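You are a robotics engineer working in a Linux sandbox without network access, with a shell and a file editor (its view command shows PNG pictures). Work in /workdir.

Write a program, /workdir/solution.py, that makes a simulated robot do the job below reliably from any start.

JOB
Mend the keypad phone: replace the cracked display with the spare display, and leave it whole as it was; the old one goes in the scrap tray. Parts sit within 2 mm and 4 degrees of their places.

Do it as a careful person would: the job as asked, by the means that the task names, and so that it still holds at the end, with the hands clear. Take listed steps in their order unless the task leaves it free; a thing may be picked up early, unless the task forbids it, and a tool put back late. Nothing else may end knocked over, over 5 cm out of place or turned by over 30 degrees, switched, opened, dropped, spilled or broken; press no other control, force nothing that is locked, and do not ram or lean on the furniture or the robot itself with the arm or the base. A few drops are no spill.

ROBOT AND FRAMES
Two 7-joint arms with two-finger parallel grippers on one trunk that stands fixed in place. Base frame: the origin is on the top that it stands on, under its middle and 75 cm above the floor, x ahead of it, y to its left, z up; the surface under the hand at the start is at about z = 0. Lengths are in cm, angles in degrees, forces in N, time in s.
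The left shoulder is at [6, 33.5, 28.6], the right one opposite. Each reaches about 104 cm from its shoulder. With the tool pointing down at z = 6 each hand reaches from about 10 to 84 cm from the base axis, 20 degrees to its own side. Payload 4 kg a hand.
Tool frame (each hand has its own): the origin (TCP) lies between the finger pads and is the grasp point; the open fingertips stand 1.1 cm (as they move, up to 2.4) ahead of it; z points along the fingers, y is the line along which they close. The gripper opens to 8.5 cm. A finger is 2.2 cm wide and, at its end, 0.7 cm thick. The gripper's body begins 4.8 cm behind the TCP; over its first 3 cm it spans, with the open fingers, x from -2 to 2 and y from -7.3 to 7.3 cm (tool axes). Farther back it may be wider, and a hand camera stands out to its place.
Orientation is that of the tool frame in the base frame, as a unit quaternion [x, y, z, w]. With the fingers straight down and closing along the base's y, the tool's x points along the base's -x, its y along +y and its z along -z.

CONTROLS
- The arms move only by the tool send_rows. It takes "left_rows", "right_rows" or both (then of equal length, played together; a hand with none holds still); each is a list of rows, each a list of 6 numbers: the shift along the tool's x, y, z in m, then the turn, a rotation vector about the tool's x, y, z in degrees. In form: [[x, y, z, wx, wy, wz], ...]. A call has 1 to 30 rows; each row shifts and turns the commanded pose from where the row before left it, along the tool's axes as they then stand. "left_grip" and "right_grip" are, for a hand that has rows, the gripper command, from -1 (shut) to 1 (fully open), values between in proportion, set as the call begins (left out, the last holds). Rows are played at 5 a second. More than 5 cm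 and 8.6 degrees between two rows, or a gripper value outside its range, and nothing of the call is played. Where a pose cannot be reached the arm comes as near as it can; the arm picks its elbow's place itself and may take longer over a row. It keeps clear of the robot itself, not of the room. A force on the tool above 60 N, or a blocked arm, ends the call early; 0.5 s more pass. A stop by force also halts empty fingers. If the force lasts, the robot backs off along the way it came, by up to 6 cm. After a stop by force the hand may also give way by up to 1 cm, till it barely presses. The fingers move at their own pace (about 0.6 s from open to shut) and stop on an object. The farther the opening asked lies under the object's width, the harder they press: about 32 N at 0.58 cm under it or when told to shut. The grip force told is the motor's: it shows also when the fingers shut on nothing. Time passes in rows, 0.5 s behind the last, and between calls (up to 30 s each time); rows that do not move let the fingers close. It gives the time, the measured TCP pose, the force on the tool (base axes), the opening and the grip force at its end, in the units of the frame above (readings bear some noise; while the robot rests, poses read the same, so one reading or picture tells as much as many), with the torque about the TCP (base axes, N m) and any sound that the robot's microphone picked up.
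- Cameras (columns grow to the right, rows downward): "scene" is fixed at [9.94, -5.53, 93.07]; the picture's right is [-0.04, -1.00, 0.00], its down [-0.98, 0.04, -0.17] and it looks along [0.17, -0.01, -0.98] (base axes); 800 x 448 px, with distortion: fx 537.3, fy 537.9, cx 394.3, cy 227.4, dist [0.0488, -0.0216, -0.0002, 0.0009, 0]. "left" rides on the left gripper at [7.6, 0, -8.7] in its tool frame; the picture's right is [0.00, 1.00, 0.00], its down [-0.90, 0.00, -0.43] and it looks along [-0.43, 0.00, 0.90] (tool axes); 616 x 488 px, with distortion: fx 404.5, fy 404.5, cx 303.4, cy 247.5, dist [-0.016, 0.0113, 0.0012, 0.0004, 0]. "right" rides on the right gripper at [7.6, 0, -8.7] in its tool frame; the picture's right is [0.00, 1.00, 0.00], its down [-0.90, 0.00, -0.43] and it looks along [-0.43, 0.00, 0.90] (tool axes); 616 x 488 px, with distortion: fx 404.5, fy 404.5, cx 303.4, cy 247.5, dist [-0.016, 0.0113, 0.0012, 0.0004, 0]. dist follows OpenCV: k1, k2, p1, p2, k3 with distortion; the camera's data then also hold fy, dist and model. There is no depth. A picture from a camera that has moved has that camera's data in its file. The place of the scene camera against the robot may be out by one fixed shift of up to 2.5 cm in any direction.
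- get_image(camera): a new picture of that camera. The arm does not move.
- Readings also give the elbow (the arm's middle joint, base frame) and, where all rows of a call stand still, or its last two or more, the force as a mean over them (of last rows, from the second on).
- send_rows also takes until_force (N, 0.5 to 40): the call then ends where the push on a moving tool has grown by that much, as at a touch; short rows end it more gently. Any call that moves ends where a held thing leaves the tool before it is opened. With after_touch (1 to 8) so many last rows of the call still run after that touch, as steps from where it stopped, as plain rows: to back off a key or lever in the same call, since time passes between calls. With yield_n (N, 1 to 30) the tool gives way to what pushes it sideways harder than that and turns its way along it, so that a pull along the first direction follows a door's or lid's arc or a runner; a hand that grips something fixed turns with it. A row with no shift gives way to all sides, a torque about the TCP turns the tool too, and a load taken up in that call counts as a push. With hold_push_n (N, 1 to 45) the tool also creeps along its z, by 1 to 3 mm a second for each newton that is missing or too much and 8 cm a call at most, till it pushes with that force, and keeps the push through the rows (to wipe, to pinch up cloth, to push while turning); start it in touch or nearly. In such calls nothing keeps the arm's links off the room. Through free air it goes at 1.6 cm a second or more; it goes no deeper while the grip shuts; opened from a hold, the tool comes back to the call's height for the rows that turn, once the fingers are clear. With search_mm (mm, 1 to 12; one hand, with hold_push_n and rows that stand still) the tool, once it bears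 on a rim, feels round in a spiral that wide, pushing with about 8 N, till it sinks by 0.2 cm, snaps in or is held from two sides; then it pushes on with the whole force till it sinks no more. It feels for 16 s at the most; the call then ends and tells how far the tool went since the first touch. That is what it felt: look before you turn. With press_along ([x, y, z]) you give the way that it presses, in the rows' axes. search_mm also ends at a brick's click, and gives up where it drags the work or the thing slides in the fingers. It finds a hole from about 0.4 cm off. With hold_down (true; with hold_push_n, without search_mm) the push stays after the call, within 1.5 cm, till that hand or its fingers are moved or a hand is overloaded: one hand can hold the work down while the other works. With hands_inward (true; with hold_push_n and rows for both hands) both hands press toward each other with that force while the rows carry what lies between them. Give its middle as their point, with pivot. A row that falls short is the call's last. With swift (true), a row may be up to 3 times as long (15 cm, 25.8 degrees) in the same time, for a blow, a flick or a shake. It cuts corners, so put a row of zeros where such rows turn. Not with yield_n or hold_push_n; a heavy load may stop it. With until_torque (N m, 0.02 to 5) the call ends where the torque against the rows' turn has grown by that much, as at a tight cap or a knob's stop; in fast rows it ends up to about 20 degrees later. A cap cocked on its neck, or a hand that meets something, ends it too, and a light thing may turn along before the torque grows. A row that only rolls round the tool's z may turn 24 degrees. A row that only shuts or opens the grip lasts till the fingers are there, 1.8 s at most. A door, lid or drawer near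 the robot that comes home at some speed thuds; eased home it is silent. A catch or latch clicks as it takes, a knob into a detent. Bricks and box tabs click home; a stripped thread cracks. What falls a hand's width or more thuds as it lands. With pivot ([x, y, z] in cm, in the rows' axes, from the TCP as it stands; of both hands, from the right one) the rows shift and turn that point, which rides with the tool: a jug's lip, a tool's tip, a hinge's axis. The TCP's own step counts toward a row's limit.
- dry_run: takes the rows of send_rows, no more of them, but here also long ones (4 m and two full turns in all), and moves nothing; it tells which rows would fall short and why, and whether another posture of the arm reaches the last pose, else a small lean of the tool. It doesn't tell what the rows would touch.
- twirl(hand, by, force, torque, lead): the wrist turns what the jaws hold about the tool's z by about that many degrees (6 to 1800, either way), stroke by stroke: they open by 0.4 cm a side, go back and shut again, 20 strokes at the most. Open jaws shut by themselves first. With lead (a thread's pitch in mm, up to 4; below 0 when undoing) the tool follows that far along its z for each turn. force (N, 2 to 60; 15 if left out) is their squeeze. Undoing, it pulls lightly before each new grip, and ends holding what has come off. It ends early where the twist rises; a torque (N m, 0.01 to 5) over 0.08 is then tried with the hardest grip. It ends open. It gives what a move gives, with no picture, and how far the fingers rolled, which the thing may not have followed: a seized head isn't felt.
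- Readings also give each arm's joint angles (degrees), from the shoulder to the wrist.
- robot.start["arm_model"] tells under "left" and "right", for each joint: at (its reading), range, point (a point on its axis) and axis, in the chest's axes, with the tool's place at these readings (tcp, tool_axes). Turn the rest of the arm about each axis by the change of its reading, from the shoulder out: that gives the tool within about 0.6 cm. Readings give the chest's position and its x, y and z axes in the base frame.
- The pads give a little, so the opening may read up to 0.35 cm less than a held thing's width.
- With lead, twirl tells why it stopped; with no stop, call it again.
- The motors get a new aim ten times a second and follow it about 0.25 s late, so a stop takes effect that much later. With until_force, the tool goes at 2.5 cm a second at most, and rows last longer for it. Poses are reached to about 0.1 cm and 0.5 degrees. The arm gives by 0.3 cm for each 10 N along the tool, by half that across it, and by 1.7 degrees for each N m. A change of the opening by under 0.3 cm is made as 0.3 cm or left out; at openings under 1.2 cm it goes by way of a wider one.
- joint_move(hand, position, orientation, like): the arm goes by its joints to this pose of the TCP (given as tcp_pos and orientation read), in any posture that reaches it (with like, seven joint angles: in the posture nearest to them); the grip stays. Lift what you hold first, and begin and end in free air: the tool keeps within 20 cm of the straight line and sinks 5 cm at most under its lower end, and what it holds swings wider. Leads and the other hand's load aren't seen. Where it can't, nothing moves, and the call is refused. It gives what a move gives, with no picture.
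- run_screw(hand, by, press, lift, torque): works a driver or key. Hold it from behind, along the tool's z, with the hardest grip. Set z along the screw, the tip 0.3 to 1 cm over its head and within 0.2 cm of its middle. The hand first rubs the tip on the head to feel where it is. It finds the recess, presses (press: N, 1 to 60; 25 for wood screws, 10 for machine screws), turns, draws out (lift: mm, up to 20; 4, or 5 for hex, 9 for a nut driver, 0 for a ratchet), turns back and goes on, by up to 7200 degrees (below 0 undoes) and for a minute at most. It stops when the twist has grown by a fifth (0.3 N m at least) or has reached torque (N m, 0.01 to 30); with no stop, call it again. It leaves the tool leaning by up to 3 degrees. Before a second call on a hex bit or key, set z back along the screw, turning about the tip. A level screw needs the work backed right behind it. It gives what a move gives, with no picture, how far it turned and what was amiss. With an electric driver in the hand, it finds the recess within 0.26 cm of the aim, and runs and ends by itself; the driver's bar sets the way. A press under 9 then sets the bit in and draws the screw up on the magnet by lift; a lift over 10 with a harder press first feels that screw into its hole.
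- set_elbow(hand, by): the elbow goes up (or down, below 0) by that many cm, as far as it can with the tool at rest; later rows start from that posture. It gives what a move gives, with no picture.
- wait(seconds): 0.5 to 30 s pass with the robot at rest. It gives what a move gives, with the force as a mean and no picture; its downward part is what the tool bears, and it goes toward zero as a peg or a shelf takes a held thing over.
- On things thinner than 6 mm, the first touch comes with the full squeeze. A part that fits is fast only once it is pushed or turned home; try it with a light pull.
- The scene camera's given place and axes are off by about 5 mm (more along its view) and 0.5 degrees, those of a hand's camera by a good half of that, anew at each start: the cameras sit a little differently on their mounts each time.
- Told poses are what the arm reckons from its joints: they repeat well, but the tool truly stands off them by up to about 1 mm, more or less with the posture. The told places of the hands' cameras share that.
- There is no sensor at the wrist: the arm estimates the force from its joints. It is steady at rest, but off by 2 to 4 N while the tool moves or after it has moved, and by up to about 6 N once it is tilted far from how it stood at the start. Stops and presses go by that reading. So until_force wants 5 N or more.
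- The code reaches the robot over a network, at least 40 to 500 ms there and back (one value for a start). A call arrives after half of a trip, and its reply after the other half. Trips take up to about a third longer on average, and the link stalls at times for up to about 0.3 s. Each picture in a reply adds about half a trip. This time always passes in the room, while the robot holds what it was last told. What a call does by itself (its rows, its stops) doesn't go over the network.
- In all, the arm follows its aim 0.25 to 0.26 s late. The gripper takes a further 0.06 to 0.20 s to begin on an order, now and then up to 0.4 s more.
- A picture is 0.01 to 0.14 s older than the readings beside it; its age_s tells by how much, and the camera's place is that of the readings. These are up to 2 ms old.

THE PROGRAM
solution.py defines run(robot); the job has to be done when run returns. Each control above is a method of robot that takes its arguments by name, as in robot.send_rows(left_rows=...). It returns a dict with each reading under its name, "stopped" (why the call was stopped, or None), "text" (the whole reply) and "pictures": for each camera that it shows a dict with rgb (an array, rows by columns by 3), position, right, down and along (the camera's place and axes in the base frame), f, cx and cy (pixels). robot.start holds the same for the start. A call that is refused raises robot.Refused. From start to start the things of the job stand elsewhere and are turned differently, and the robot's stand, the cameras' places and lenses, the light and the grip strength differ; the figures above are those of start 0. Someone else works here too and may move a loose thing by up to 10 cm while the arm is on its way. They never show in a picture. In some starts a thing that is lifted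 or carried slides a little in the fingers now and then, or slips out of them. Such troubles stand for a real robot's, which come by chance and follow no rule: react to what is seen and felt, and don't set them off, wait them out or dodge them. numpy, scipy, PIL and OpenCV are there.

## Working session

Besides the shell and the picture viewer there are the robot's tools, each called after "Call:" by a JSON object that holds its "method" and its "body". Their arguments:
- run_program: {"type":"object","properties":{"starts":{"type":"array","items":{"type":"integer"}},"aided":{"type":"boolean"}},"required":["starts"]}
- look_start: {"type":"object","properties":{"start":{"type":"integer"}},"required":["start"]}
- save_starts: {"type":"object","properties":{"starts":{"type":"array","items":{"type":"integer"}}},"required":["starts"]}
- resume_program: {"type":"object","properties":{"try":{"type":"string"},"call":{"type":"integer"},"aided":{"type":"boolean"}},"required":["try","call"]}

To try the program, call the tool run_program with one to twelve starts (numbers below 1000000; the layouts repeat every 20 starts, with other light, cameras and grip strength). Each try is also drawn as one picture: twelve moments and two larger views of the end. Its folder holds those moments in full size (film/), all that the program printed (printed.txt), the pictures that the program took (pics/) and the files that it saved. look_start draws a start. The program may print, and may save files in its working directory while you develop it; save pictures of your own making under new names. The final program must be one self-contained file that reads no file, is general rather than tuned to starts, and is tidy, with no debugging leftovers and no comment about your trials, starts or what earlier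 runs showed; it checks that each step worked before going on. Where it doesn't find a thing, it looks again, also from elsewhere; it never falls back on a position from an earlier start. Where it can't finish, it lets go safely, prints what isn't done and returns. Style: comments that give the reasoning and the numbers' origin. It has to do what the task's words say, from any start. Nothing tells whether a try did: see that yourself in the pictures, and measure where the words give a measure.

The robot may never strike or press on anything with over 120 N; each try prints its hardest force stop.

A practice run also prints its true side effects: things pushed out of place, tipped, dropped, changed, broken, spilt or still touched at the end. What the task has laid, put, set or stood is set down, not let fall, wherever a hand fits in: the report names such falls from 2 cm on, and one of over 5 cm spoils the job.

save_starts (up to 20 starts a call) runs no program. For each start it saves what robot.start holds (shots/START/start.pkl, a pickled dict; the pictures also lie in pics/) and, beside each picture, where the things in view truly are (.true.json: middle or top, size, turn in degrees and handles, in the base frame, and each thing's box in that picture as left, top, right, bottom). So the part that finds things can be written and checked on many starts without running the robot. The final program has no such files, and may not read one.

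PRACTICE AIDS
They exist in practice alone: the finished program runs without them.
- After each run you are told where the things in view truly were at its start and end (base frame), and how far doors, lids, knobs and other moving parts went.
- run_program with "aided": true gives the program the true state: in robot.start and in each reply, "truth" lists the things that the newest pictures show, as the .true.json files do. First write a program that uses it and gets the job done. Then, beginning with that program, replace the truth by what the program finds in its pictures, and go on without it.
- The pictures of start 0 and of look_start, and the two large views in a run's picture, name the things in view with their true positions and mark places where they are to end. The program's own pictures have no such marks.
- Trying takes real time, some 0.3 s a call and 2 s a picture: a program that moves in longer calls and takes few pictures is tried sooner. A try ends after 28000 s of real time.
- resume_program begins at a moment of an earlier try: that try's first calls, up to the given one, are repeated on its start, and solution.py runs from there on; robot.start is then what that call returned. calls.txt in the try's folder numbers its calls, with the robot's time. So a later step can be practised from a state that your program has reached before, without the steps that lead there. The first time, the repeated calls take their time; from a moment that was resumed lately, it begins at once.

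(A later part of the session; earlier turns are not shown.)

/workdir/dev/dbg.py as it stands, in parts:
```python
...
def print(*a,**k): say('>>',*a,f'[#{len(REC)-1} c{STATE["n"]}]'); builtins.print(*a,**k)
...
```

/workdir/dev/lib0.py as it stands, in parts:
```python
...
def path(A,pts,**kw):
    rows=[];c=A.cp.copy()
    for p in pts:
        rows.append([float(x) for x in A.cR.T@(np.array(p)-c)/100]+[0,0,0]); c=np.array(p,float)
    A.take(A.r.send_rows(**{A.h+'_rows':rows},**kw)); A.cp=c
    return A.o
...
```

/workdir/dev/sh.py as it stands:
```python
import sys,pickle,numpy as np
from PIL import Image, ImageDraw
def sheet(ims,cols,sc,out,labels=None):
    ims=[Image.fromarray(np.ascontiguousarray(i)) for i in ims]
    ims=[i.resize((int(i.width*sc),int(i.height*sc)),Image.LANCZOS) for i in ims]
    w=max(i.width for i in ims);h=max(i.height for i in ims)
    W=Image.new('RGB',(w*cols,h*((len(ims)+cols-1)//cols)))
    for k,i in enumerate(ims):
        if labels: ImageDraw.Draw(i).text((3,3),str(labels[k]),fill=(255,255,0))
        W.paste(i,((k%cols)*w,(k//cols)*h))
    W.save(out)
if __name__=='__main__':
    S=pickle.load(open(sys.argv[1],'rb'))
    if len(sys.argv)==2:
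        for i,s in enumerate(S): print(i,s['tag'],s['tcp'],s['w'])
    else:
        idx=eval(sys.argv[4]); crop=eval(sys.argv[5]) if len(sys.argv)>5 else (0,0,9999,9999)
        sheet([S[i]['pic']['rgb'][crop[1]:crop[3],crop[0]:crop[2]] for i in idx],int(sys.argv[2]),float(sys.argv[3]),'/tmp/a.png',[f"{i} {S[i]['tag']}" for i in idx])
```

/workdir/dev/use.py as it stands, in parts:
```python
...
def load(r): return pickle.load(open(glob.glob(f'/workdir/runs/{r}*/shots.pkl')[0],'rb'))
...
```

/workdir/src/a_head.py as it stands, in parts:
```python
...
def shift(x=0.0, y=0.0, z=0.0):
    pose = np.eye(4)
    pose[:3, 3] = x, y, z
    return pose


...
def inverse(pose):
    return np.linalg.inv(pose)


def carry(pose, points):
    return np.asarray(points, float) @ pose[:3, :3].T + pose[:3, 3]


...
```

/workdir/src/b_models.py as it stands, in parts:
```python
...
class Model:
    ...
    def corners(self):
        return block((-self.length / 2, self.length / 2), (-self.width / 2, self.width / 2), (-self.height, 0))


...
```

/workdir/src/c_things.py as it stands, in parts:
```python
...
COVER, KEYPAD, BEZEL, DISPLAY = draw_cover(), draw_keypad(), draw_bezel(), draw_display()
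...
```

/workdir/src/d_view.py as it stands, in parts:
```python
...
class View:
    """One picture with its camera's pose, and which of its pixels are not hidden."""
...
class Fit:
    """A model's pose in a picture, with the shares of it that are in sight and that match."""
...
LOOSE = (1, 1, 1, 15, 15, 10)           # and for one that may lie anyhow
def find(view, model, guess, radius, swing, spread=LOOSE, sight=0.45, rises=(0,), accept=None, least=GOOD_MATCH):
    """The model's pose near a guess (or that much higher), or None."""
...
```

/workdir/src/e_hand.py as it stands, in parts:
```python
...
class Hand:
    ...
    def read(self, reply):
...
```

Call:
{"method": "run_program", "body": {"starts": [122,123,124,125,126,127,128,129,130,131,132,133], "aided": false}}

```text
start 122: the program ran to its end; ended at 243 s after 186 calls; force stops 0; side effects: none; picture: runs/036_start122/film.png
truly, at the start (base frame, cm): spare display middle [33.1, 9.1, 1.3], turned -69.0 degrees; keypad middle [26.2, -5.0, 2.3], turned -90.0 degrees; display bezel middle [31.3, -5.0, 2.2], turned -90.0 degrees; phone cover middle [28.8, -5.0, 2.2], turned -90.0 degrees; cracked display middle [31.5, -5.0, 2.2], turned -90.0 degrees; scrap top [23.1, -17.0, 0.4], turned -87.0 degrees; leaflet middle [60.5, -11.3, 13.3], turned -91.0 degrees; parts mat middle [36.6, 15.3, 0.6], turned -69.0 degrees; keypad phone middle [28.8, -5.0, 1.5], turned -90.0 degrees; scrap tray middle [23.1, -17.0, 1.1], turned -87.0 degrees
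truly, at the end (base frame, cm): spare display middle [31.5, -5.0, 2.2], turned -90.0 degrees; keypad middle [26.2, -5.0, 2.3], turned -90.0 degrees; display bezel middle [31.3, -5.0, 2.2], turned -90.0 degrees; phone cover middle [28.8, -5.0, 2.2], turned -90.0 degrees; cracked display middle [23.1, -17.0, 0.6], turned -125.0 degrees; scrap top [23.1, -17.0, 0.4], turned -87.0 degrees; parts mat middle [36.6, 15.3, 0.6], turned -69.0 degrees; keypad phone middle [28.8, -5.0, 1.5], turned -90.0 degrees; scrap tray middle [23.1, -17.0, 1.1], turned -87.0 degrees; leaflet middle [60.5, -11.3, 13.3], turned -91.0 degrees
The phone is whole again with the spare display, and the cracked one is in the scrap tray.

start 123: the program ran to its end; ended at 233 s after 179 calls; force stops 0; side effects: none; picture: runs/036_start123/film.png
truly, at the start (base frame, cm): spare display middle [24.4, 11.6, 1.3], turned -93.0 degrees; keypad middle [26.2, -5.0, 2.3], turned -90.0 degrees; display bezel middle [31.3, -5.0, 2.2], turned -90.0 degrees; phone cover middle [28.8, -5.0, 2.2], turned -90.0 degrees; cracked display middle [31.5, -5.0, 2.2], turned -90.0 degrees; scrap top [17.2, -18.3, 0.4], turned -65.0 degrees; leaflet middle [55.1, -7.4, 13.3], turned -90.0 degrees; parts mat middle [30.1, 15.8, 0.6], turned -93.0 degrees; keypad phone middle [28.8, -5.0, 1.5], turned -90.0 degrees; scrap tray middle [17.2, -18.3, 1.1], turned -65.0 degrees
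truly, at the end (base frame, cm): spare display middle [31.5, -5.0, 2.2], turned -90.0 degrees; keypad middle [26.2, -5.0, 2.3], turned -90.0 degrees; display bezel middle [31.2, -5.0, 2.2], turned -89.0 degrees; phone cover middle [28.8, -5.0, 2.2], turned -90.0 degrees; cracked display middle [17.3, -18.4, 0.6], turned -129.0 degrees; scrap top [17.2, -18.3, 0.4], turned -65.0 degrees; parts mat middle [30.1, 15.8, 0.6], turned -93.0 degrees; keypad phone middle [28.8, -5.0, 1.5], turned -90.0 degrees; leaflet middle [55.1, -7.4, 13.3], turned -90.0 degrees; scrap tray middle [17.2, -18.3, 1.1], turned -65.0 degrees
The phone is whole again with the spare display, and the cracked one is in the scrap tray.

start 124: the program ran to its end; ended at 225 s after 183 calls; force stops 0; side effects: none; picture: runs/036_start124/film.png
truly, at the start (base frame, cm): spare display middle [19.0, 9.1, 1.3], turned -90.0 degrees; keypad middle [26.2, -5.0, 2.3], turned -90.0 degrees; display bezel middle [31.3, -5.0, 2.2], turned -90.0 degrees; phone cover middle [28.8, -5.0, 2.2], turned -90.0 degrees; cracked display middle [31.5, -5.0, 2.2], turned -90.0 degrees; scrap top [21.2, -19.0, 0.4], turned -103.0 degrees; leaflet middle [57.6, 1.8, 13.3], turned -90.0 degrees; keypad phone middle [28.8, -5.0, 1.5], turned -90.0 degrees; parts mat middle [24.5, 13.6, 0.6], turned -90.0 degrees; scrap tray middle [21.2, -19.0, 1.1], turned -103.0 degrees
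truly, at the end (base frame, cm): spare display middle [31.5, -5.0, 2.2], turned -90.0 degrees; keypad middle [26.2, -5.0, 2.3], turned -90.0 degrees; display bezel middle [31.2, -5.0, 2.2], turned -89.0 degrees; phone cover middle [28.8, -5.0, 2.2], turned -90.0 degrees; cracked display middle [21.4, -19.0, 0.6], turned -127.0 degrees; scrap top [21.2, -19.0, 0.4], turned -103.0 degrees; parts mat middle [24.5, 13.6, 0.6], turned -90.0 degrees; keypad phone middle [28.8, -5.0, 1.5], turned -90.0 degrees; leaflet middle [57.6, 1.8, 13.3], turned -90.0 degrees; scrap tray middle [21.2, -19.0, 1.1], turned -103.0 degrees
The phone is whole again with the spare display, and the cracked one is in the scrap tray.

start 125: the program ran to its end; ended at 217 s after 181 calls; force stops 0; side effects: none; picture: runs/036_start125/film.png
truly, at the start (base frame, cm): spare display middle [20.8, 6.7, 1.3], turned -73.0 degrees; keypad middle [26.2, -5.0, 2.3], turned -90.0 degrees; display bezel middle [31.3, -5.0, 2.2], turned -90.0 degrees; phone cover middle [28.8, -5.0, 2.2], turned -90.0 degrees; cracked display middle [31.5, -5.0, 2.2], turned -90.0 degrees; scrap top [36.4, -19.7, 0.4], turned -91.0 degrees; leaflet middle [55.9, -7.6, 13.3], turned -88.0 degrees; scrap tray middle [36.4, -19.7, 1.1], turned -91.0 degrees; keypad phone middle [28.8, -5.0, 1.5], turned -90.0 degrees
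truly, at the end (base frame, cm): spare display middle [31.5, -5.0, 2.2], turned -90.0 degrees; keypad middle [26.3, -5.0, 2.3], turned -90.0 degrees; display bezel middle [31.3, -5.0, 2.2], turned -90.0 degrees; phone cover middle [28.8, -5.0, 2.2], turned -90.0 degrees; cracked display middle [36.5, -19.6, 0.6], turned -120.0 degrees; scrap top [36.4, -19.7, 0.4], turned -91.0 degrees; parts mat middle [24.8, 12.6, 0.6], turned -73.0 degrees; keypad phone middle [28.8, -5.0, 1.5], turned -90.0 degrees; leaflet middle [55.9, -7.6, 13.3], turned -88.0 degrees; scrap tray middle [36.4, -19.7, 1.1], turned -91.0 degrees
The phone is whole again with the spare display, and the cracked one is in the scrap tray.

start 126: the program ran to its end; ended at 342 s after 241 calls; force stops 0; side effects: none; picture: runs/036_start126/film.png
truly, at the start (base frame, cm): spare display middle [20.4, 11.8, 1.3], turned -115.0 degrees; keypad middle [21.2, -5.0, 2.3], turned -90.0 degrees; display bezel middle [26.3, -5.0, 2.2], turned -90.0 degrees; phone cover middle [23.8, -5.0, 2.2], turned -90.0 degrees; cracked display middle [26.5, -5.0, 2.2], turned -90.0 degrees; scrap top [23.3, -16.3, 0.4], turned 104.0 degrees; leaflet middle [53.6, -1.7, 13.3], turned -86.0 degrees; parts mat middle [27.3, 13.5, 0.6], turned -115.0 degrees; keypad phone middle [23.8, -5.0, 1.5], turned -90.0 degrees; scrap tray middle [23.3, -16.3, 1.1], turned 104.0 degrees; shield can middle [39.5, 47.2, 1.2], turned -90.0 degrees
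truly, at the end (base frame, cm): spare display middle [26.5, -5.0, 2.2], turned -90.0 degrees; keypad middle [21.3, -5.0, 2.3], turned -90.0 degrees; display bezel middle [26.3, -5.0, 2.2], turned -89.0 degrees; phone cover middle [23.8, -5.0, 2.2], turned -90.0 degrees; cracked display middle [23.4, -16.4, 0.6], turned -126.0 degrees; scrap top [23.3, -16.3, 0.4], turned 104.0 degrees; parts mat middle [27.4, 14.0, 0.6], turned -114.0 degrees; keypad phone middle [23.8, -5.0, 1.5], turned -90.0 degrees; leaflet middle [53.6, -1.7, 13.3], turned -86.0 degrees; scrap tray middle [23.3, -16.3, 1.1], turned 104.0 degrees
fit the bezel: the bezel slipped out of the fingers
fit the bezel: a finger landed on something beside the bezel
fit the bezel: the bezel needs a new grip
The phone is whole again with the spare display, and the cracked one is in the scrap tray.

start 127: the program ran to its end; ended at 309 s after 243 calls; force stops 0; side effects: none; picture: runs/036_start127/film.png
truly, at the start (base frame, cm): spare display middle [25.3, 6.3, 1.3], turned -92.0 degrees; keypad middle [26.2, -5.0, 2.3], turned -90.0 degrees; display bezel middle [31.3, -5.0, 2.2], turned -90.0 degrees; phone cover middle [28.8, -5.0, 2.2], turned -90.0 degrees; cracked display middle [31.5, -5.0, 2.2], turned -90.0 degrees; scrap top [21.5, -19.6, 0.4], turned -55.0 degrees; leaflet middle [56.7, -7.2, 13.3], turned -84.0 degrees; parts mat middle [30.9, 10.7, 0.6], turned -92.0 degrees; keypad phone middle [28.8, -5.0, 1.5], turned -90.0 degrees; scrap tray middle [21.5, -19.6, 1.1], turned -55.0 degrees
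truly, at the end (base frame, cm): spare display middle [31.6, -5.0, 2.2], turned -90.0 degrees; keypad middle [26.3, -5.0, 2.3], turned -90.0 degrees; display bezel middle [31.3, -5.0, 2.2], turned -89.0 degrees; phone cover middle [28.8, -5.0, 2.2], turned -90.0 degrees; cracked display middle [21.6, -19.7, 0.6], turned -127.0 degrees; scrap top [21.5, -19.6, 0.4], turned -55.0 degrees; parts mat middle [30.9, 10.7, 0.6], turned -92.0 degrees; keypad phone middle [28.8, -5.0, 1.5], turned -90.0 degrees; leaflet middle [56.7, -7.2, 13.3], turned -84.0 degrees; scrap tray middle [21.5, -19.6, 1.1], turned -55.0 degrees
fit the spare display: the spare display slipped out of the fingers
fit the spare display: the spare display needs a new grip
fit the bezel: the bezel is not down on its seat
The phone is whole again with the spare display, and the cracked one is in the scrap tray.

start 128: the program ran to its end; ended at 302 s after 197 calls; force stops 0; side effects: none; picture: runs/036_start128/film.png
truly, at the start (base frame, cm): spare display middle [11.8, 9.7, 1.3], turned -101.0 degrees; keypad middle [21.2, -5.0, 2.3], turned -90.0 degrees; display bezel middle [26.3, -5.0, 2.2], turned -90.0 degrees; phone cover middle [23.8, -5.0, 2.2], turned -90.0 degrees; cracked display middle [26.5, -5.0, 2.2], turned -90.0 degrees; scrap top [28.4, -26.2, 0.4], turned -70.0 degrees; leaflet middle [52.8, 0.1, 13.3], turned -90.0 degrees; scrap tray middle [28.4, -26.2, 1.1], turned -70.0 degrees; keypad phone middle [23.8, -5.0, 1.5], turned -90.0 degrees; parts mat middle [18.1, 13.1, 0.6], turned -101.0 degrees
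truly, at the end (base frame, cm): spare display middle [26.5, -5.0, 2.2], turned -90.0 degrees; keypad middle [21.2, -5.1, 2.4], turned -90.0 degrees; display bezel middle [26.2, -5.0, 2.2], turned -90.0 degrees; phone cover middle [23.8, -5.0, 2.2], turned -90.0 degrees; cracked display middle [28.5, -26.3, 0.6], turned -125.0 degrees; scrap top [28.4, -26.2, 0.4], turned -70.0 degrees; parts mat middle [18.1, 13.1, 0.6], turned -101.0 degrees; keypad phone middle [23.8, -5.0, 1.5], turned -90.0 degrees; leaflet middle [52.8, 0.1, 13.3], turned -90.0 degrees
The phone is whole again with the spare display, and the cracked one is in the scrap tray.

start 129: the program ran to its end; ended at 329 s after 207 calls; force stops 0; side effects: none; picture: runs/036_start129/film.png
truly, at the start (base frame, cm): spare display middle [19.7, 5.2, 1.3], turned -86.0 degrees; keypad middle [26.2, -5.0, 2.3], turned -90.0 degrees; display bezel middle [31.3, -5.0, 2.2], turned -90.0 degrees; phone cover middle [28.8, -5.0, 2.2], turned -90.0 degrees; cracked display middle [31.5, -5.0, 2.2], turned -90.0 degrees; scrap top [22.9, -24.6, 0.4], turned -97.0 degrees; leaflet middle [55.3, -13.6, 13.3], turned -93.0 degrees; keypad phone middle [28.8, -5.0, 1.5], turned -90.0 degrees; parts mat middle [24.9, 10.0, 0.6], turned -86.0 degrees
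truly, at the end (base frame, cm): spare display middle [31.5, -5.0, 2.2], turned -90.0 degrees; keypad middle [26.3, -5.0, 2.3], turned -90.0 degrees; display bezel middle [31.3, -5.0, 2.2], turned -90.0 degrees; phone cover middle [28.8, -5.0, 2.2], turned -90.0 degrees; cracked display middle [23.0, -24.5, 0.6], turned -127.0 degrees; scrap top [22.9, -24.7, 0.4], turned -97.0 degrees; parts mat middle [24.9, 10.0, 0.6], turned -86.0 degrees; keypad phone middle [28.8, -5.0, 1.5], turned -90.0 degrees; leaflet middle [55.3, -13.6, 13.3], turned -93.0 degrees; scrap tray middle [22.9, -24.7, 1.1], turned -97.0 degrees
put the cracked display in the scrap tray: the cracked display slipped out of the fingers
The phone is whole again with the spare display, and the cracked one is in the scrap tray.

start 130: the program ran to its end; ended at 292 s after 192 calls; force stops 0; side effects: none; picture: runs/036_start130/film.png
truly, at the start (base frame, cm): spare display middle [19.6, 14.8, 1.3], turned -121.0 degrees; keypad middle [26.2, -5.0, 2.3], turned -90.0 degrees; display bezel middle [31.3, -5.0, 2.2], turned -90.0 degrees; phone cover middle [28.8, -5.0, 2.2], turned -90.0 degrees; cracked display middle [31.5, -5.0, 2.2], turned -90.0 degrees; scrap top [34.1, -21.2, 0.4], turned -109.0 degrees; leaflet middle [57.2, -12.4, 13.3], turned -94.0 degrees; scrap tray middle [34.1, -21.2, 1.1], turned -109.0 degrees; parts mat middle [26.6, 15.8, 0.6], turned -121.0 degrees
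truly, at the end (base frame, cm): spare display middle [31.5, -5.0, 2.2], turned -90.0 degrees; keypad middle [26.2, -5.0, 2.3], turned -90.0 degrees; display bezel middle [31.2, -5.0, 2.2], turned -90.0 degrees; phone cover middle [28.8, -5.0, 2.2], turned -90.0 degrees; cracked display middle [34.2, -21.2, 0.6], turned -121.0 degrees; scrap top [34.1, -21.2, 0.4], turned -109.0 degrees; parts mat middle [26.6, 15.8, 0.6], turned -121.0 degrees; keypad phone middle [28.8, -5.0, 1.5], turned -90.0 degrees; leaflet middle [57.2, -12.4, 13.3], turned -94.0 degrees; scrap tray middle [34.1, -21.2, 1.1], turned -109.0 degrees
The phone is whole again with the spare display, and the cracked one is in the scrap tray.

start 131: the program ran to its end; ended at 273 s after 208 calls; force stops 0; side effects: none; picture: runs/036_start131/film.png
truly, at the start (base frame, cm): spare display middle [17.6, 5.0, 1.3], turned -103.0 degrees; keypad middle [21.2, -10.0, 2.3], turned -90.0 degrees; display bezel middle [26.3, -10.0, 2.2], turned -90.0 degrees; phone cover middle [23.8, -10.0, 2.2], turned -90.0 degrees; cracked display middle [26.5, -10.0, 2.2], turned -90.0 degrees; scrap top [27.2, -23.9, 0.4], turned -115.0 degrees; leaflet middle [51.9, -1.1, 13.3], turned -91.0 degrees; keypad phone middle [23.8, -10.0, 1.5], turned -90.0 degrees; parts mat middle [23.9, 8.2, 0.6], turned -103.0 degrees; scrap tray middle [27.2, -23.9, 1.1], turned -115.0 degrees
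truly, at the end (base frame, cm): spare display middle [26.5, -10.0, 2.2], turned -90.0 degrees; keypad middle [21.2, -10.0, 2.3], turned -90.0 degrees; display bezel middle [26.2, -10.0, 2.2], turned -90.0 degrees; phone cover middle [23.8, -10.0, 2.2], turned -90.0 degrees; cracked display middle [27.3, -24.0, 0.6], turned -125.0 degrees; scrap top [27.2, -23.9, 0.4], turned -115.0 degrees; parts mat middle [23.9, 8.2, 0.6], turned -103.0 degrees; leaflet middle [51.9, -1.1, 13.3], turned -91.0 degrees; keypad phone middle [23.8, -10.0, 1.5], turned -90.0 degrees; shield can middle [39.5, 42.2, 1.2], turned -90.0 degrees; scrap tray middle [27.2, -23.9, 1.1], turned -115.0 degrees
fit the spare display: the spare display is not down on its seat
The phone is whole again with the spare display, and the cracked one is in the scrap tray.

start 132: the program ran to its end; ended at 215 s after 179 calls; force stops 0; side effects: none; picture: runs/036_start132/film.png
truly, at the start (base frame, cm): spare display middle [24.3, 8.2, 1.3], turned -78.0 degrees; keypad middle [26.2, -5.0, 2.3], turned -90.0 degrees; display bezel middle [31.3, -5.0, 2.2], turned -90.0 degrees; phone cover middle [28.8, -5.0, 2.2], turned -90.0 degrees; cracked display middle [31.5, -5.0, 2.2], turned -90.0 degrees; scrap top [24.2, -19.3, 0.4], turned -115.0 degrees; leaflet middle [56.2, -7.3, 13.3], turned -87.0 degrees; parts mat middle [28.7, 13.8, 0.6], turned -78.0 degrees; keypad phone middle [28.8, -5.0, 1.5], turned -90.0 degrees; scrap tray middle [24.2, -19.3, 1.1], turned -115.0 degrees
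truly, at the end (base frame, cm): spare display middle [31.5, -5.0, 2.2], turned -90.0 degrees; keypad middle [26.2, -5.0, 2.3], turned -90.0 degrees; display bezel middle [31.2, -5.0, 2.2], turned -90.0 degrees; phone cover middle [28.8, -5.0, 2.2], turned -90.0 degrees; cracked display middle [24.3, -19.3, 0.6], turned -126.0 degrees; scrap top [24.2, -19.3, 0.4], turned -115.0 degrees; parts mat middle [28.7, 13.8, 0.6], turned -78.0 degrees; keypad phone middle [28.8, -5.0, 1.5], turned -90.0 degrees; leaflet middle [56.2, -7.3, 13.3], turned -87.0 degrees; scrap tray middle [24.2, -19.3, 1.1], turned -115.0 degrees
The phone is whole again with the spare display, and the cracked one is in the scrap tray.

start 133: the program ran to its end; ended at 357 s after 199 calls; force stops 0; side effects: none; picture: runs/036_start133/film.png
truly, at the start (base frame, cm): spare display middle [15.1, 6.7, 1.3], turned -70.0 degrees; keypad middle [21.2, -5.0, 2.3], turned -90.0 degrees; display bezel middle [26.3, -5.0, 2.2], turned -90.0 degrees; phone cover middle [23.8, -5.0, 2.2], turned -90.0 degrees; cracked display middle [26.5, -5.0, 2.2], turned -90.0 degrees; scrap top [13.5, -17.5, 0.4], turned -80.0 degrees; leaflet middle [52.7, -0.7, 13.3], turned -92.0 degrees
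truly, at the end (base frame, cm): spare display middle [26.6, -5.0, 2.2], turned -90.0 degrees; keypad middle [21.3, -5.0, 2.3], turned -90.0 degrees; display bezel middle [26.3, -5.0, 2.2], turned -90.0 degrees; phone cover middle [23.8, -5.0, 2.2], turned -90.0 degrees; cracked display middle [13.6, -17.7, 0.6], turned -131.0 degrees; scrap top [13.5, -17.6, 0.4], turned -80.0 degrees; parts mat middle [18.7, 12.7, 0.6], turned -70.0 degrees; keypad phone middle [23.8, -5.0, 1.5], turned -90.0 degrees; leaflet middle [52.7, -0.7, 13.3], turned -92.0 degrees; scrap tray middle [13.5, -17.6, 1.1], turned -80.0 degrees
take off the cover: the cover slipped out of the fingers
The phone is whole again with the spare display, and the cracked one is in the scrap tray.
```

View /workdir/runs/036_start128/film.png

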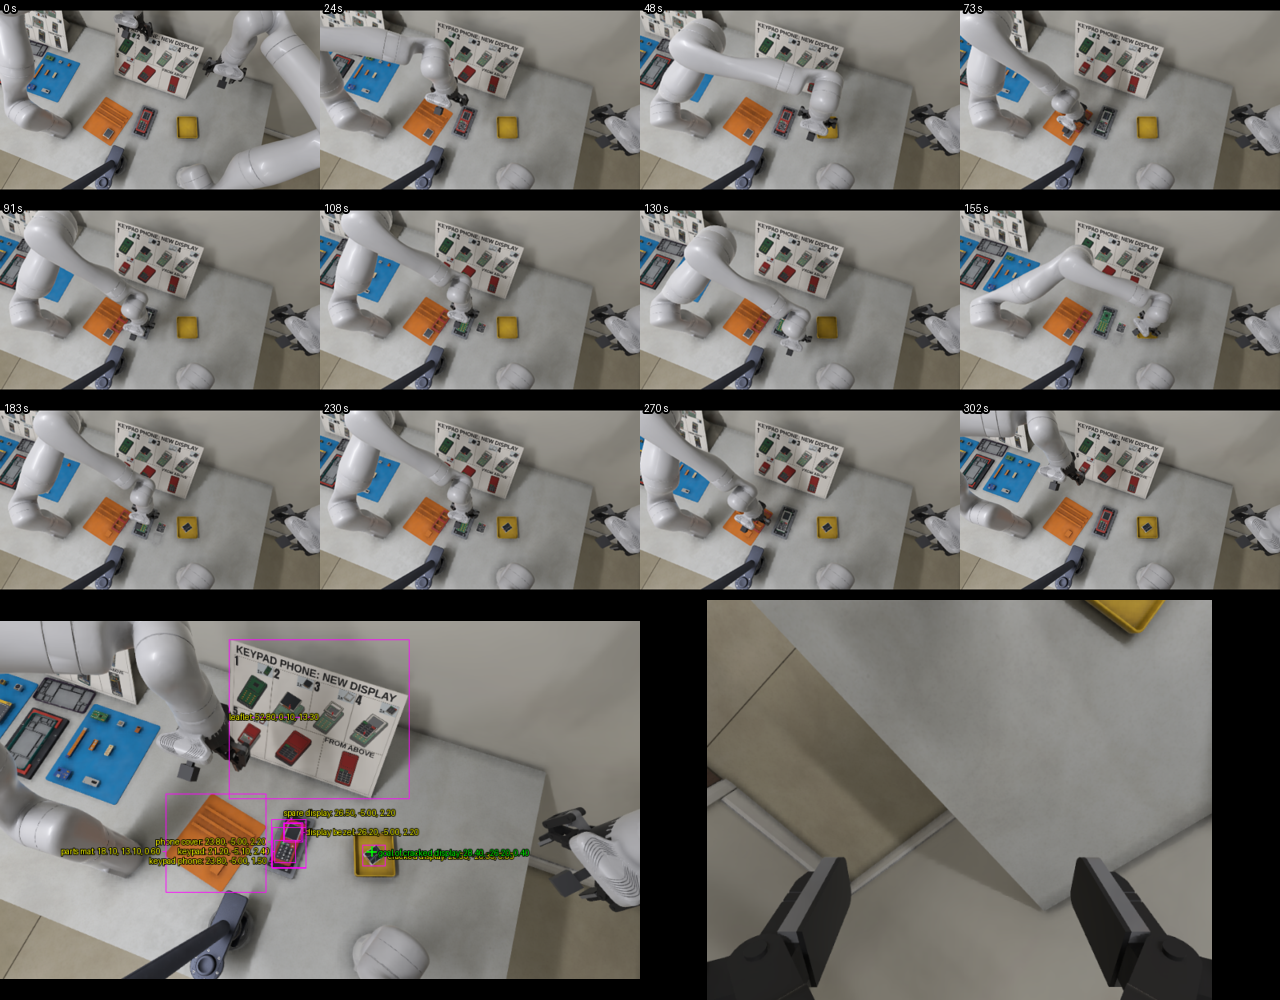

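```bash
cd /workdir; ls runs/036_start128 runs/036_start128/film; ls runs/036_start128/pics | tail -12; grep -i -n "heard\|snap" runs/036_start128/calls.txt | head; tail -5 runs/036_start128/calls.txt | cut -c1-200
```

```text
runs/036_start128:
calls.txt
film
film.png
pics
printed.txt
solution.py

runs/036_start128/film:
00_0s.png
01_24s.png
02_48s.png
03_73s.png
04_91s.png
05_108s.png
06_130s.png
07_155s.png
08_183s.png
09_230s.png
10_270s.png
11_302s.png
209_left.json
209_left.png
215_left.json
215_left.png
217_left.json
217_left.png
220_left.json
220_left.png
223_left.json
223_left.png
228_left.json
228_left.png
193 296.4 s send_rows
194 297.5 s send_rows
195 297.8 s get_image
196 299.8 s send_rows
197 302.0 s send_rows
```

```bash
cd /workdir; ls runs/036_start128/pics | grep png | tr '\n' ' '; cat dev/use.py; python3 -c "
import json;d=json.load(open('runs/036_start128/pics/228_left.json'));print(d)"
```

```text
000_left.png 000_right.png 000_scene.png 007_left.png 010_left.png 012_left.png 015_left.png 017_left.png 020_left.png 023_left.png 025_left.png 028_left.png 030_left.png 033_left.png 035_left.png 042_left.png 046_left.png 055_left.png 057_left.png 061_left.png 068_left.png 072_left.png 080_left.png 083_left.png 090_left.png 093_left.png 102_left.png 105_left.png 108_left.png 110_left.png 117_left.png 119_left.png 126_left.png 129_left.png 131_left.png 138_left.png 140_left.png 143_left.png 146_left.png 149_left.png 154_left.png 156_left.png 163_left.png 165_left.png 167_left.png 171_left.png 174_left.png 180_left.png 185_left.png 188_left.png 194_left.png 197_left.png 199_left.png 202_left.png 206_left.png 209_left.png 215_left.png 217_left.png 220_left.png 223_left.png 228_left.png import sys,os,pickle,glob
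sys.path.insert(0,'/workdir/dev')
for f in sorted(glob.glob('/workdir/src/[a-z]_*.py')): exec(compile(open(f).read(),f,'exec'))
from sh import sheet
np.set_printoptions(precision=3,suppress=True,linewidth=200)
def load(r): return pickle.load(open(glob.glob(f'/workdir/runs/{r}*/shots.pkl')[0],'rb'))
def tool_of(s):
    T=shift(*s['tcp']); T[:3,:3]=s['R']; return T
def show(T): return np.r_[T[:3,3],angles(T)].round(3)
def overlay(view,items,sc=3,pad=25,crop=True):
    im=cv2.resize(view.picture['rgb'],None,fx=sc,fy=sc,interpolation=cv2.INTER_CUBIC); fr=cv2.resize(view.free,None,fx=sc,fy=sc,interpolation=cv2.INTER_NEAREST)
    im[fr<.5]=(im[fr<.5]*.7+np.array([0,0,70])).astype(np.uint8); allp=[]
    for m,T in items:
        if len(m.edges):
            pl,w,f,c=match_edges(view,m,T,2); px=view.project(carry(T,pl)); miss=(px*w).sum(1)-f
            for p,mm,cc in zip(px,miss,c): cv2.circle(im,tuple(((p+.5)*sc-.5).round().astype(int)),1+(sc>2),(0,255,255) if abs(mm)<.8 and cc>.1 else (255,0,255),-1)
            allp.append(px)
        if len(m.spots):
            px=view.project(carry(T,m.spots[:,:3])); allp.append(px)
            for p in px: cv2.circle(im,tuple(((p+.5)*sc-.5).round().astype(int)),2,(0,0,255),-1)
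    if crop and allp:
        a=np.vstack(allp)
        if len(a):
            lo=np.maximum(a.min(0)-pad,0).astype(int)*sc; hi=(a.max(0)+pad).astype(int)*sc; im=im[lo[1]:hi[1],lo[0]:hi[0]]
    return im
LASTF=[]
def note(*a,**k):
    if 'fits' in k: LASTF[:]=k['fits']
def hide_fingers(v,T,w):
    tip=float(np.interp(w,[0,2,3.6,4.2,5,6,7,8.5],[2.44,2.44,2.32,2.25,2.11,1.92,1.66,1.1])); h=w/2
    for sd in (-1,1):
        v.hide(carry(T,block((-1.15,1.15),(sd*(h-.03),sd*(h+.8)),(tip+.03,tip-3.8))))
        v.hide(carry(T,np.vstack([block((-1.0,1.0),(sd*(h+.3),sd*(h+1.7)),[tip-1]),block((-1.9,1.9),(sd*(h+.3),sd*(h+4)),[tip-6])])))
def rec(r):
    R=pickle.load(open(glob.glob(f'/workdir/runs/{r}*/rec.pkl')[0],'rb')); return R
def rview(e):
    v=View(e['pic'],e['camera']); h,w=v.free.shape
    v.free=np.unpackbits(e['free'])[:h*w].reshape(h,w).astype(np.float32); return v
def model_of(n):
    return globals()[n] if n!='PHONE' else draw_board(True)
{'position': [16.42, -5.19, 14.79], 'right': [-0.0083, 1.0, 0.0018], 'down': [0.9052, 0.0067, 0.4249], 'along': [0.4249, 0.0051, -0.9052], 'f': 404.5, 'cx': 303.4, 'cy': 247.5, 'fy': 404.5, 'dist': [-0.016, 0.0113, 0.0012, 0.0004, 0], 'model': 'radial', 'age_s': 0.022}
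```

```bash
cd /workdir; python3 - <<'E'
import cv2,numpy as np
ims=[]
for n in ('035','228','046','206'):
    im=cv2.imread(f'runs/036_start128/pics/{n}_left.png')
    ims.append(cv2.resize(im[60:440,170:440],None,fx=1.7,fy=1.7,interpolation=cv2.INTER_CUBIC))
cv2.imwrite('/tmp/a.png',np.hstack(ims))
E
```

```text
(no output)
```

View /tmp/a.png

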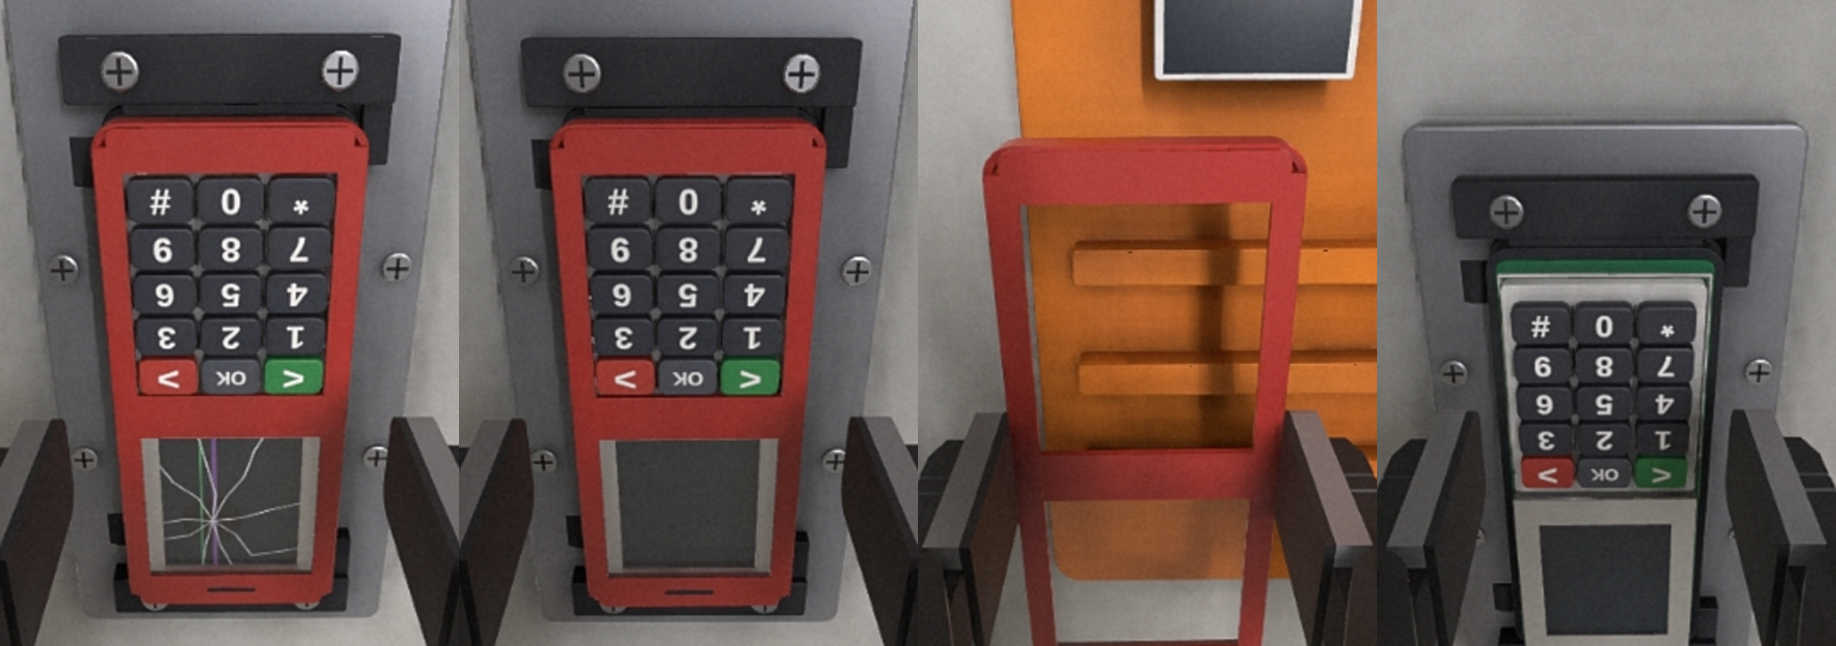

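```bash
cd /workdir; cat > dev/endcheck.py <<'E'
# usage: endcheck.py RUN  -> cover and keypad, last picture against first close picture (mm)
exec(open('/workdir/dev/use.py').read())
import json
def vw(p):
    d=json.load(open(p[:-4]+'.json')); d['rgb']=cv2.imread(p)[:,:,::-1].copy(); return View(d)
def meas(p):
    v=vw(p); c=v.camera
    g=shift(c[0,3]+7.6,c[1,3],2.55)
    C=find(v,COVER,g,2.0,10)
    if C is None: return None
    K=Fit(v,KEYPAD,C@shift(-2.63,0,0.107),LOOSE,(4,3,2,2))
    return C,K.pose,K.match
for r in sorted(glob.glob(f'/workdir/runs/{sys.argv[1]}_*')):
    ps=sorted(glob.glob(r+'/pics/*_left.png'),key=lambda p:int(os.path.basename(p).split('_')[0]))
    last=meas(ps[-1]); cl=np.array(json.load(open(ps[-1][:-4]+'.json'))['position'])
    first=None
    for p in ps[1:25]:
        if np.linalg.norm(np.array(json.load(open(p[:-4]+'.json'))['position'])-cl)<.6:
            first=meas(p); break
    if first is None or last is None: print(r,'?'); continue
    hz=lambda T,m: carry(T,m.corners()[1::2])[:,2]
    print(r[-8:],'cover dz',(10*(hz(last[0],COVER)-hz(first[0],COVER))).round(1),'keypad dz',(10*(hz(last[1],KEYPAD)-hz(first[1],KEYPAD))).round(1),'keypad dxy',(10*((inverse(last[0])@last[1])[:2,3]-(inverse(first[0])@first[1])[:2,3])).round(1),round(last[2],2))
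E
python3 dev/endcheck.py 036
```

```text
start122 cover dz [0.4 0.3 0.2 0.1] keypad dz [ 0.1 -0.   0.2  0.1] keypad dxy [ 0.2 -0.2] 0.71
start123 cover dz [-0.  -0.1  0.3  0.1] keypad dz [-0.   0.1  0.   0.2] keypad dxy [ 0.  -0.1] 0.76
start124 cover dz [-0.   0.2 -0.1  0.1] keypad dz [ 0.  -0.2  0.1 -0.1] keypad dxy [ 0.1 -0. ] 0.68
start125 cover dz [ 0.1  0.5 -0.   0.3] keypad dz [0.2 0.1 0.2 0.2] keypad dxy [0.2 0.1] 0.8
start126 cover dz [0.7 0.6 0.4 0.3] keypad dz [0.3 0.3 0.3 0.3] keypad dxy [ 0.2 -0. ] 0.8
start127 cover dz [ 0.2  0.  -0.  -0.1] keypad dz [-0.1  0.  -0.1 -0. ] keypad dxy [0.3 0.1] 0.7
start128 cover dz [ 0.1 -0.2  0.1 -0.3] keypad dz [-0.  -0.1 -0.  -0.1] keypad dxy [-0.2 -0.1] 0.81
start129 cover dz [-0.1  0.2 -0.1  0.2] keypad dz [ 0.   0.1 -0.  -0. ] keypad dxy [0.3 0.2] 0.79
start130 cover dz [-0.1  0.  -0.4 -0.3] keypad dz [-0.3 -0.2 -0.4 -0.4] keypad dxy [ 0.1 -0.1] 0.75
start131 cover dz [ 0.3  0.3 -0.3 -0.3] keypad dz [0.1 0.1 0.1 0.1] keypad dxy [-0.1 -0.1] 0.77
start132 cover dz [0.2 0.  0.3 0.1] keypad dz [0.2 0.2 0.2 0.1] keypad dxy [-0.  -0.2] 0.73
start133 cover dz [0.7 0.3 0.5 0.1] keypad dz [0.1 0.1 0.2 0.2] keypad dxy [ 0.4 -0. ] 0.82
```

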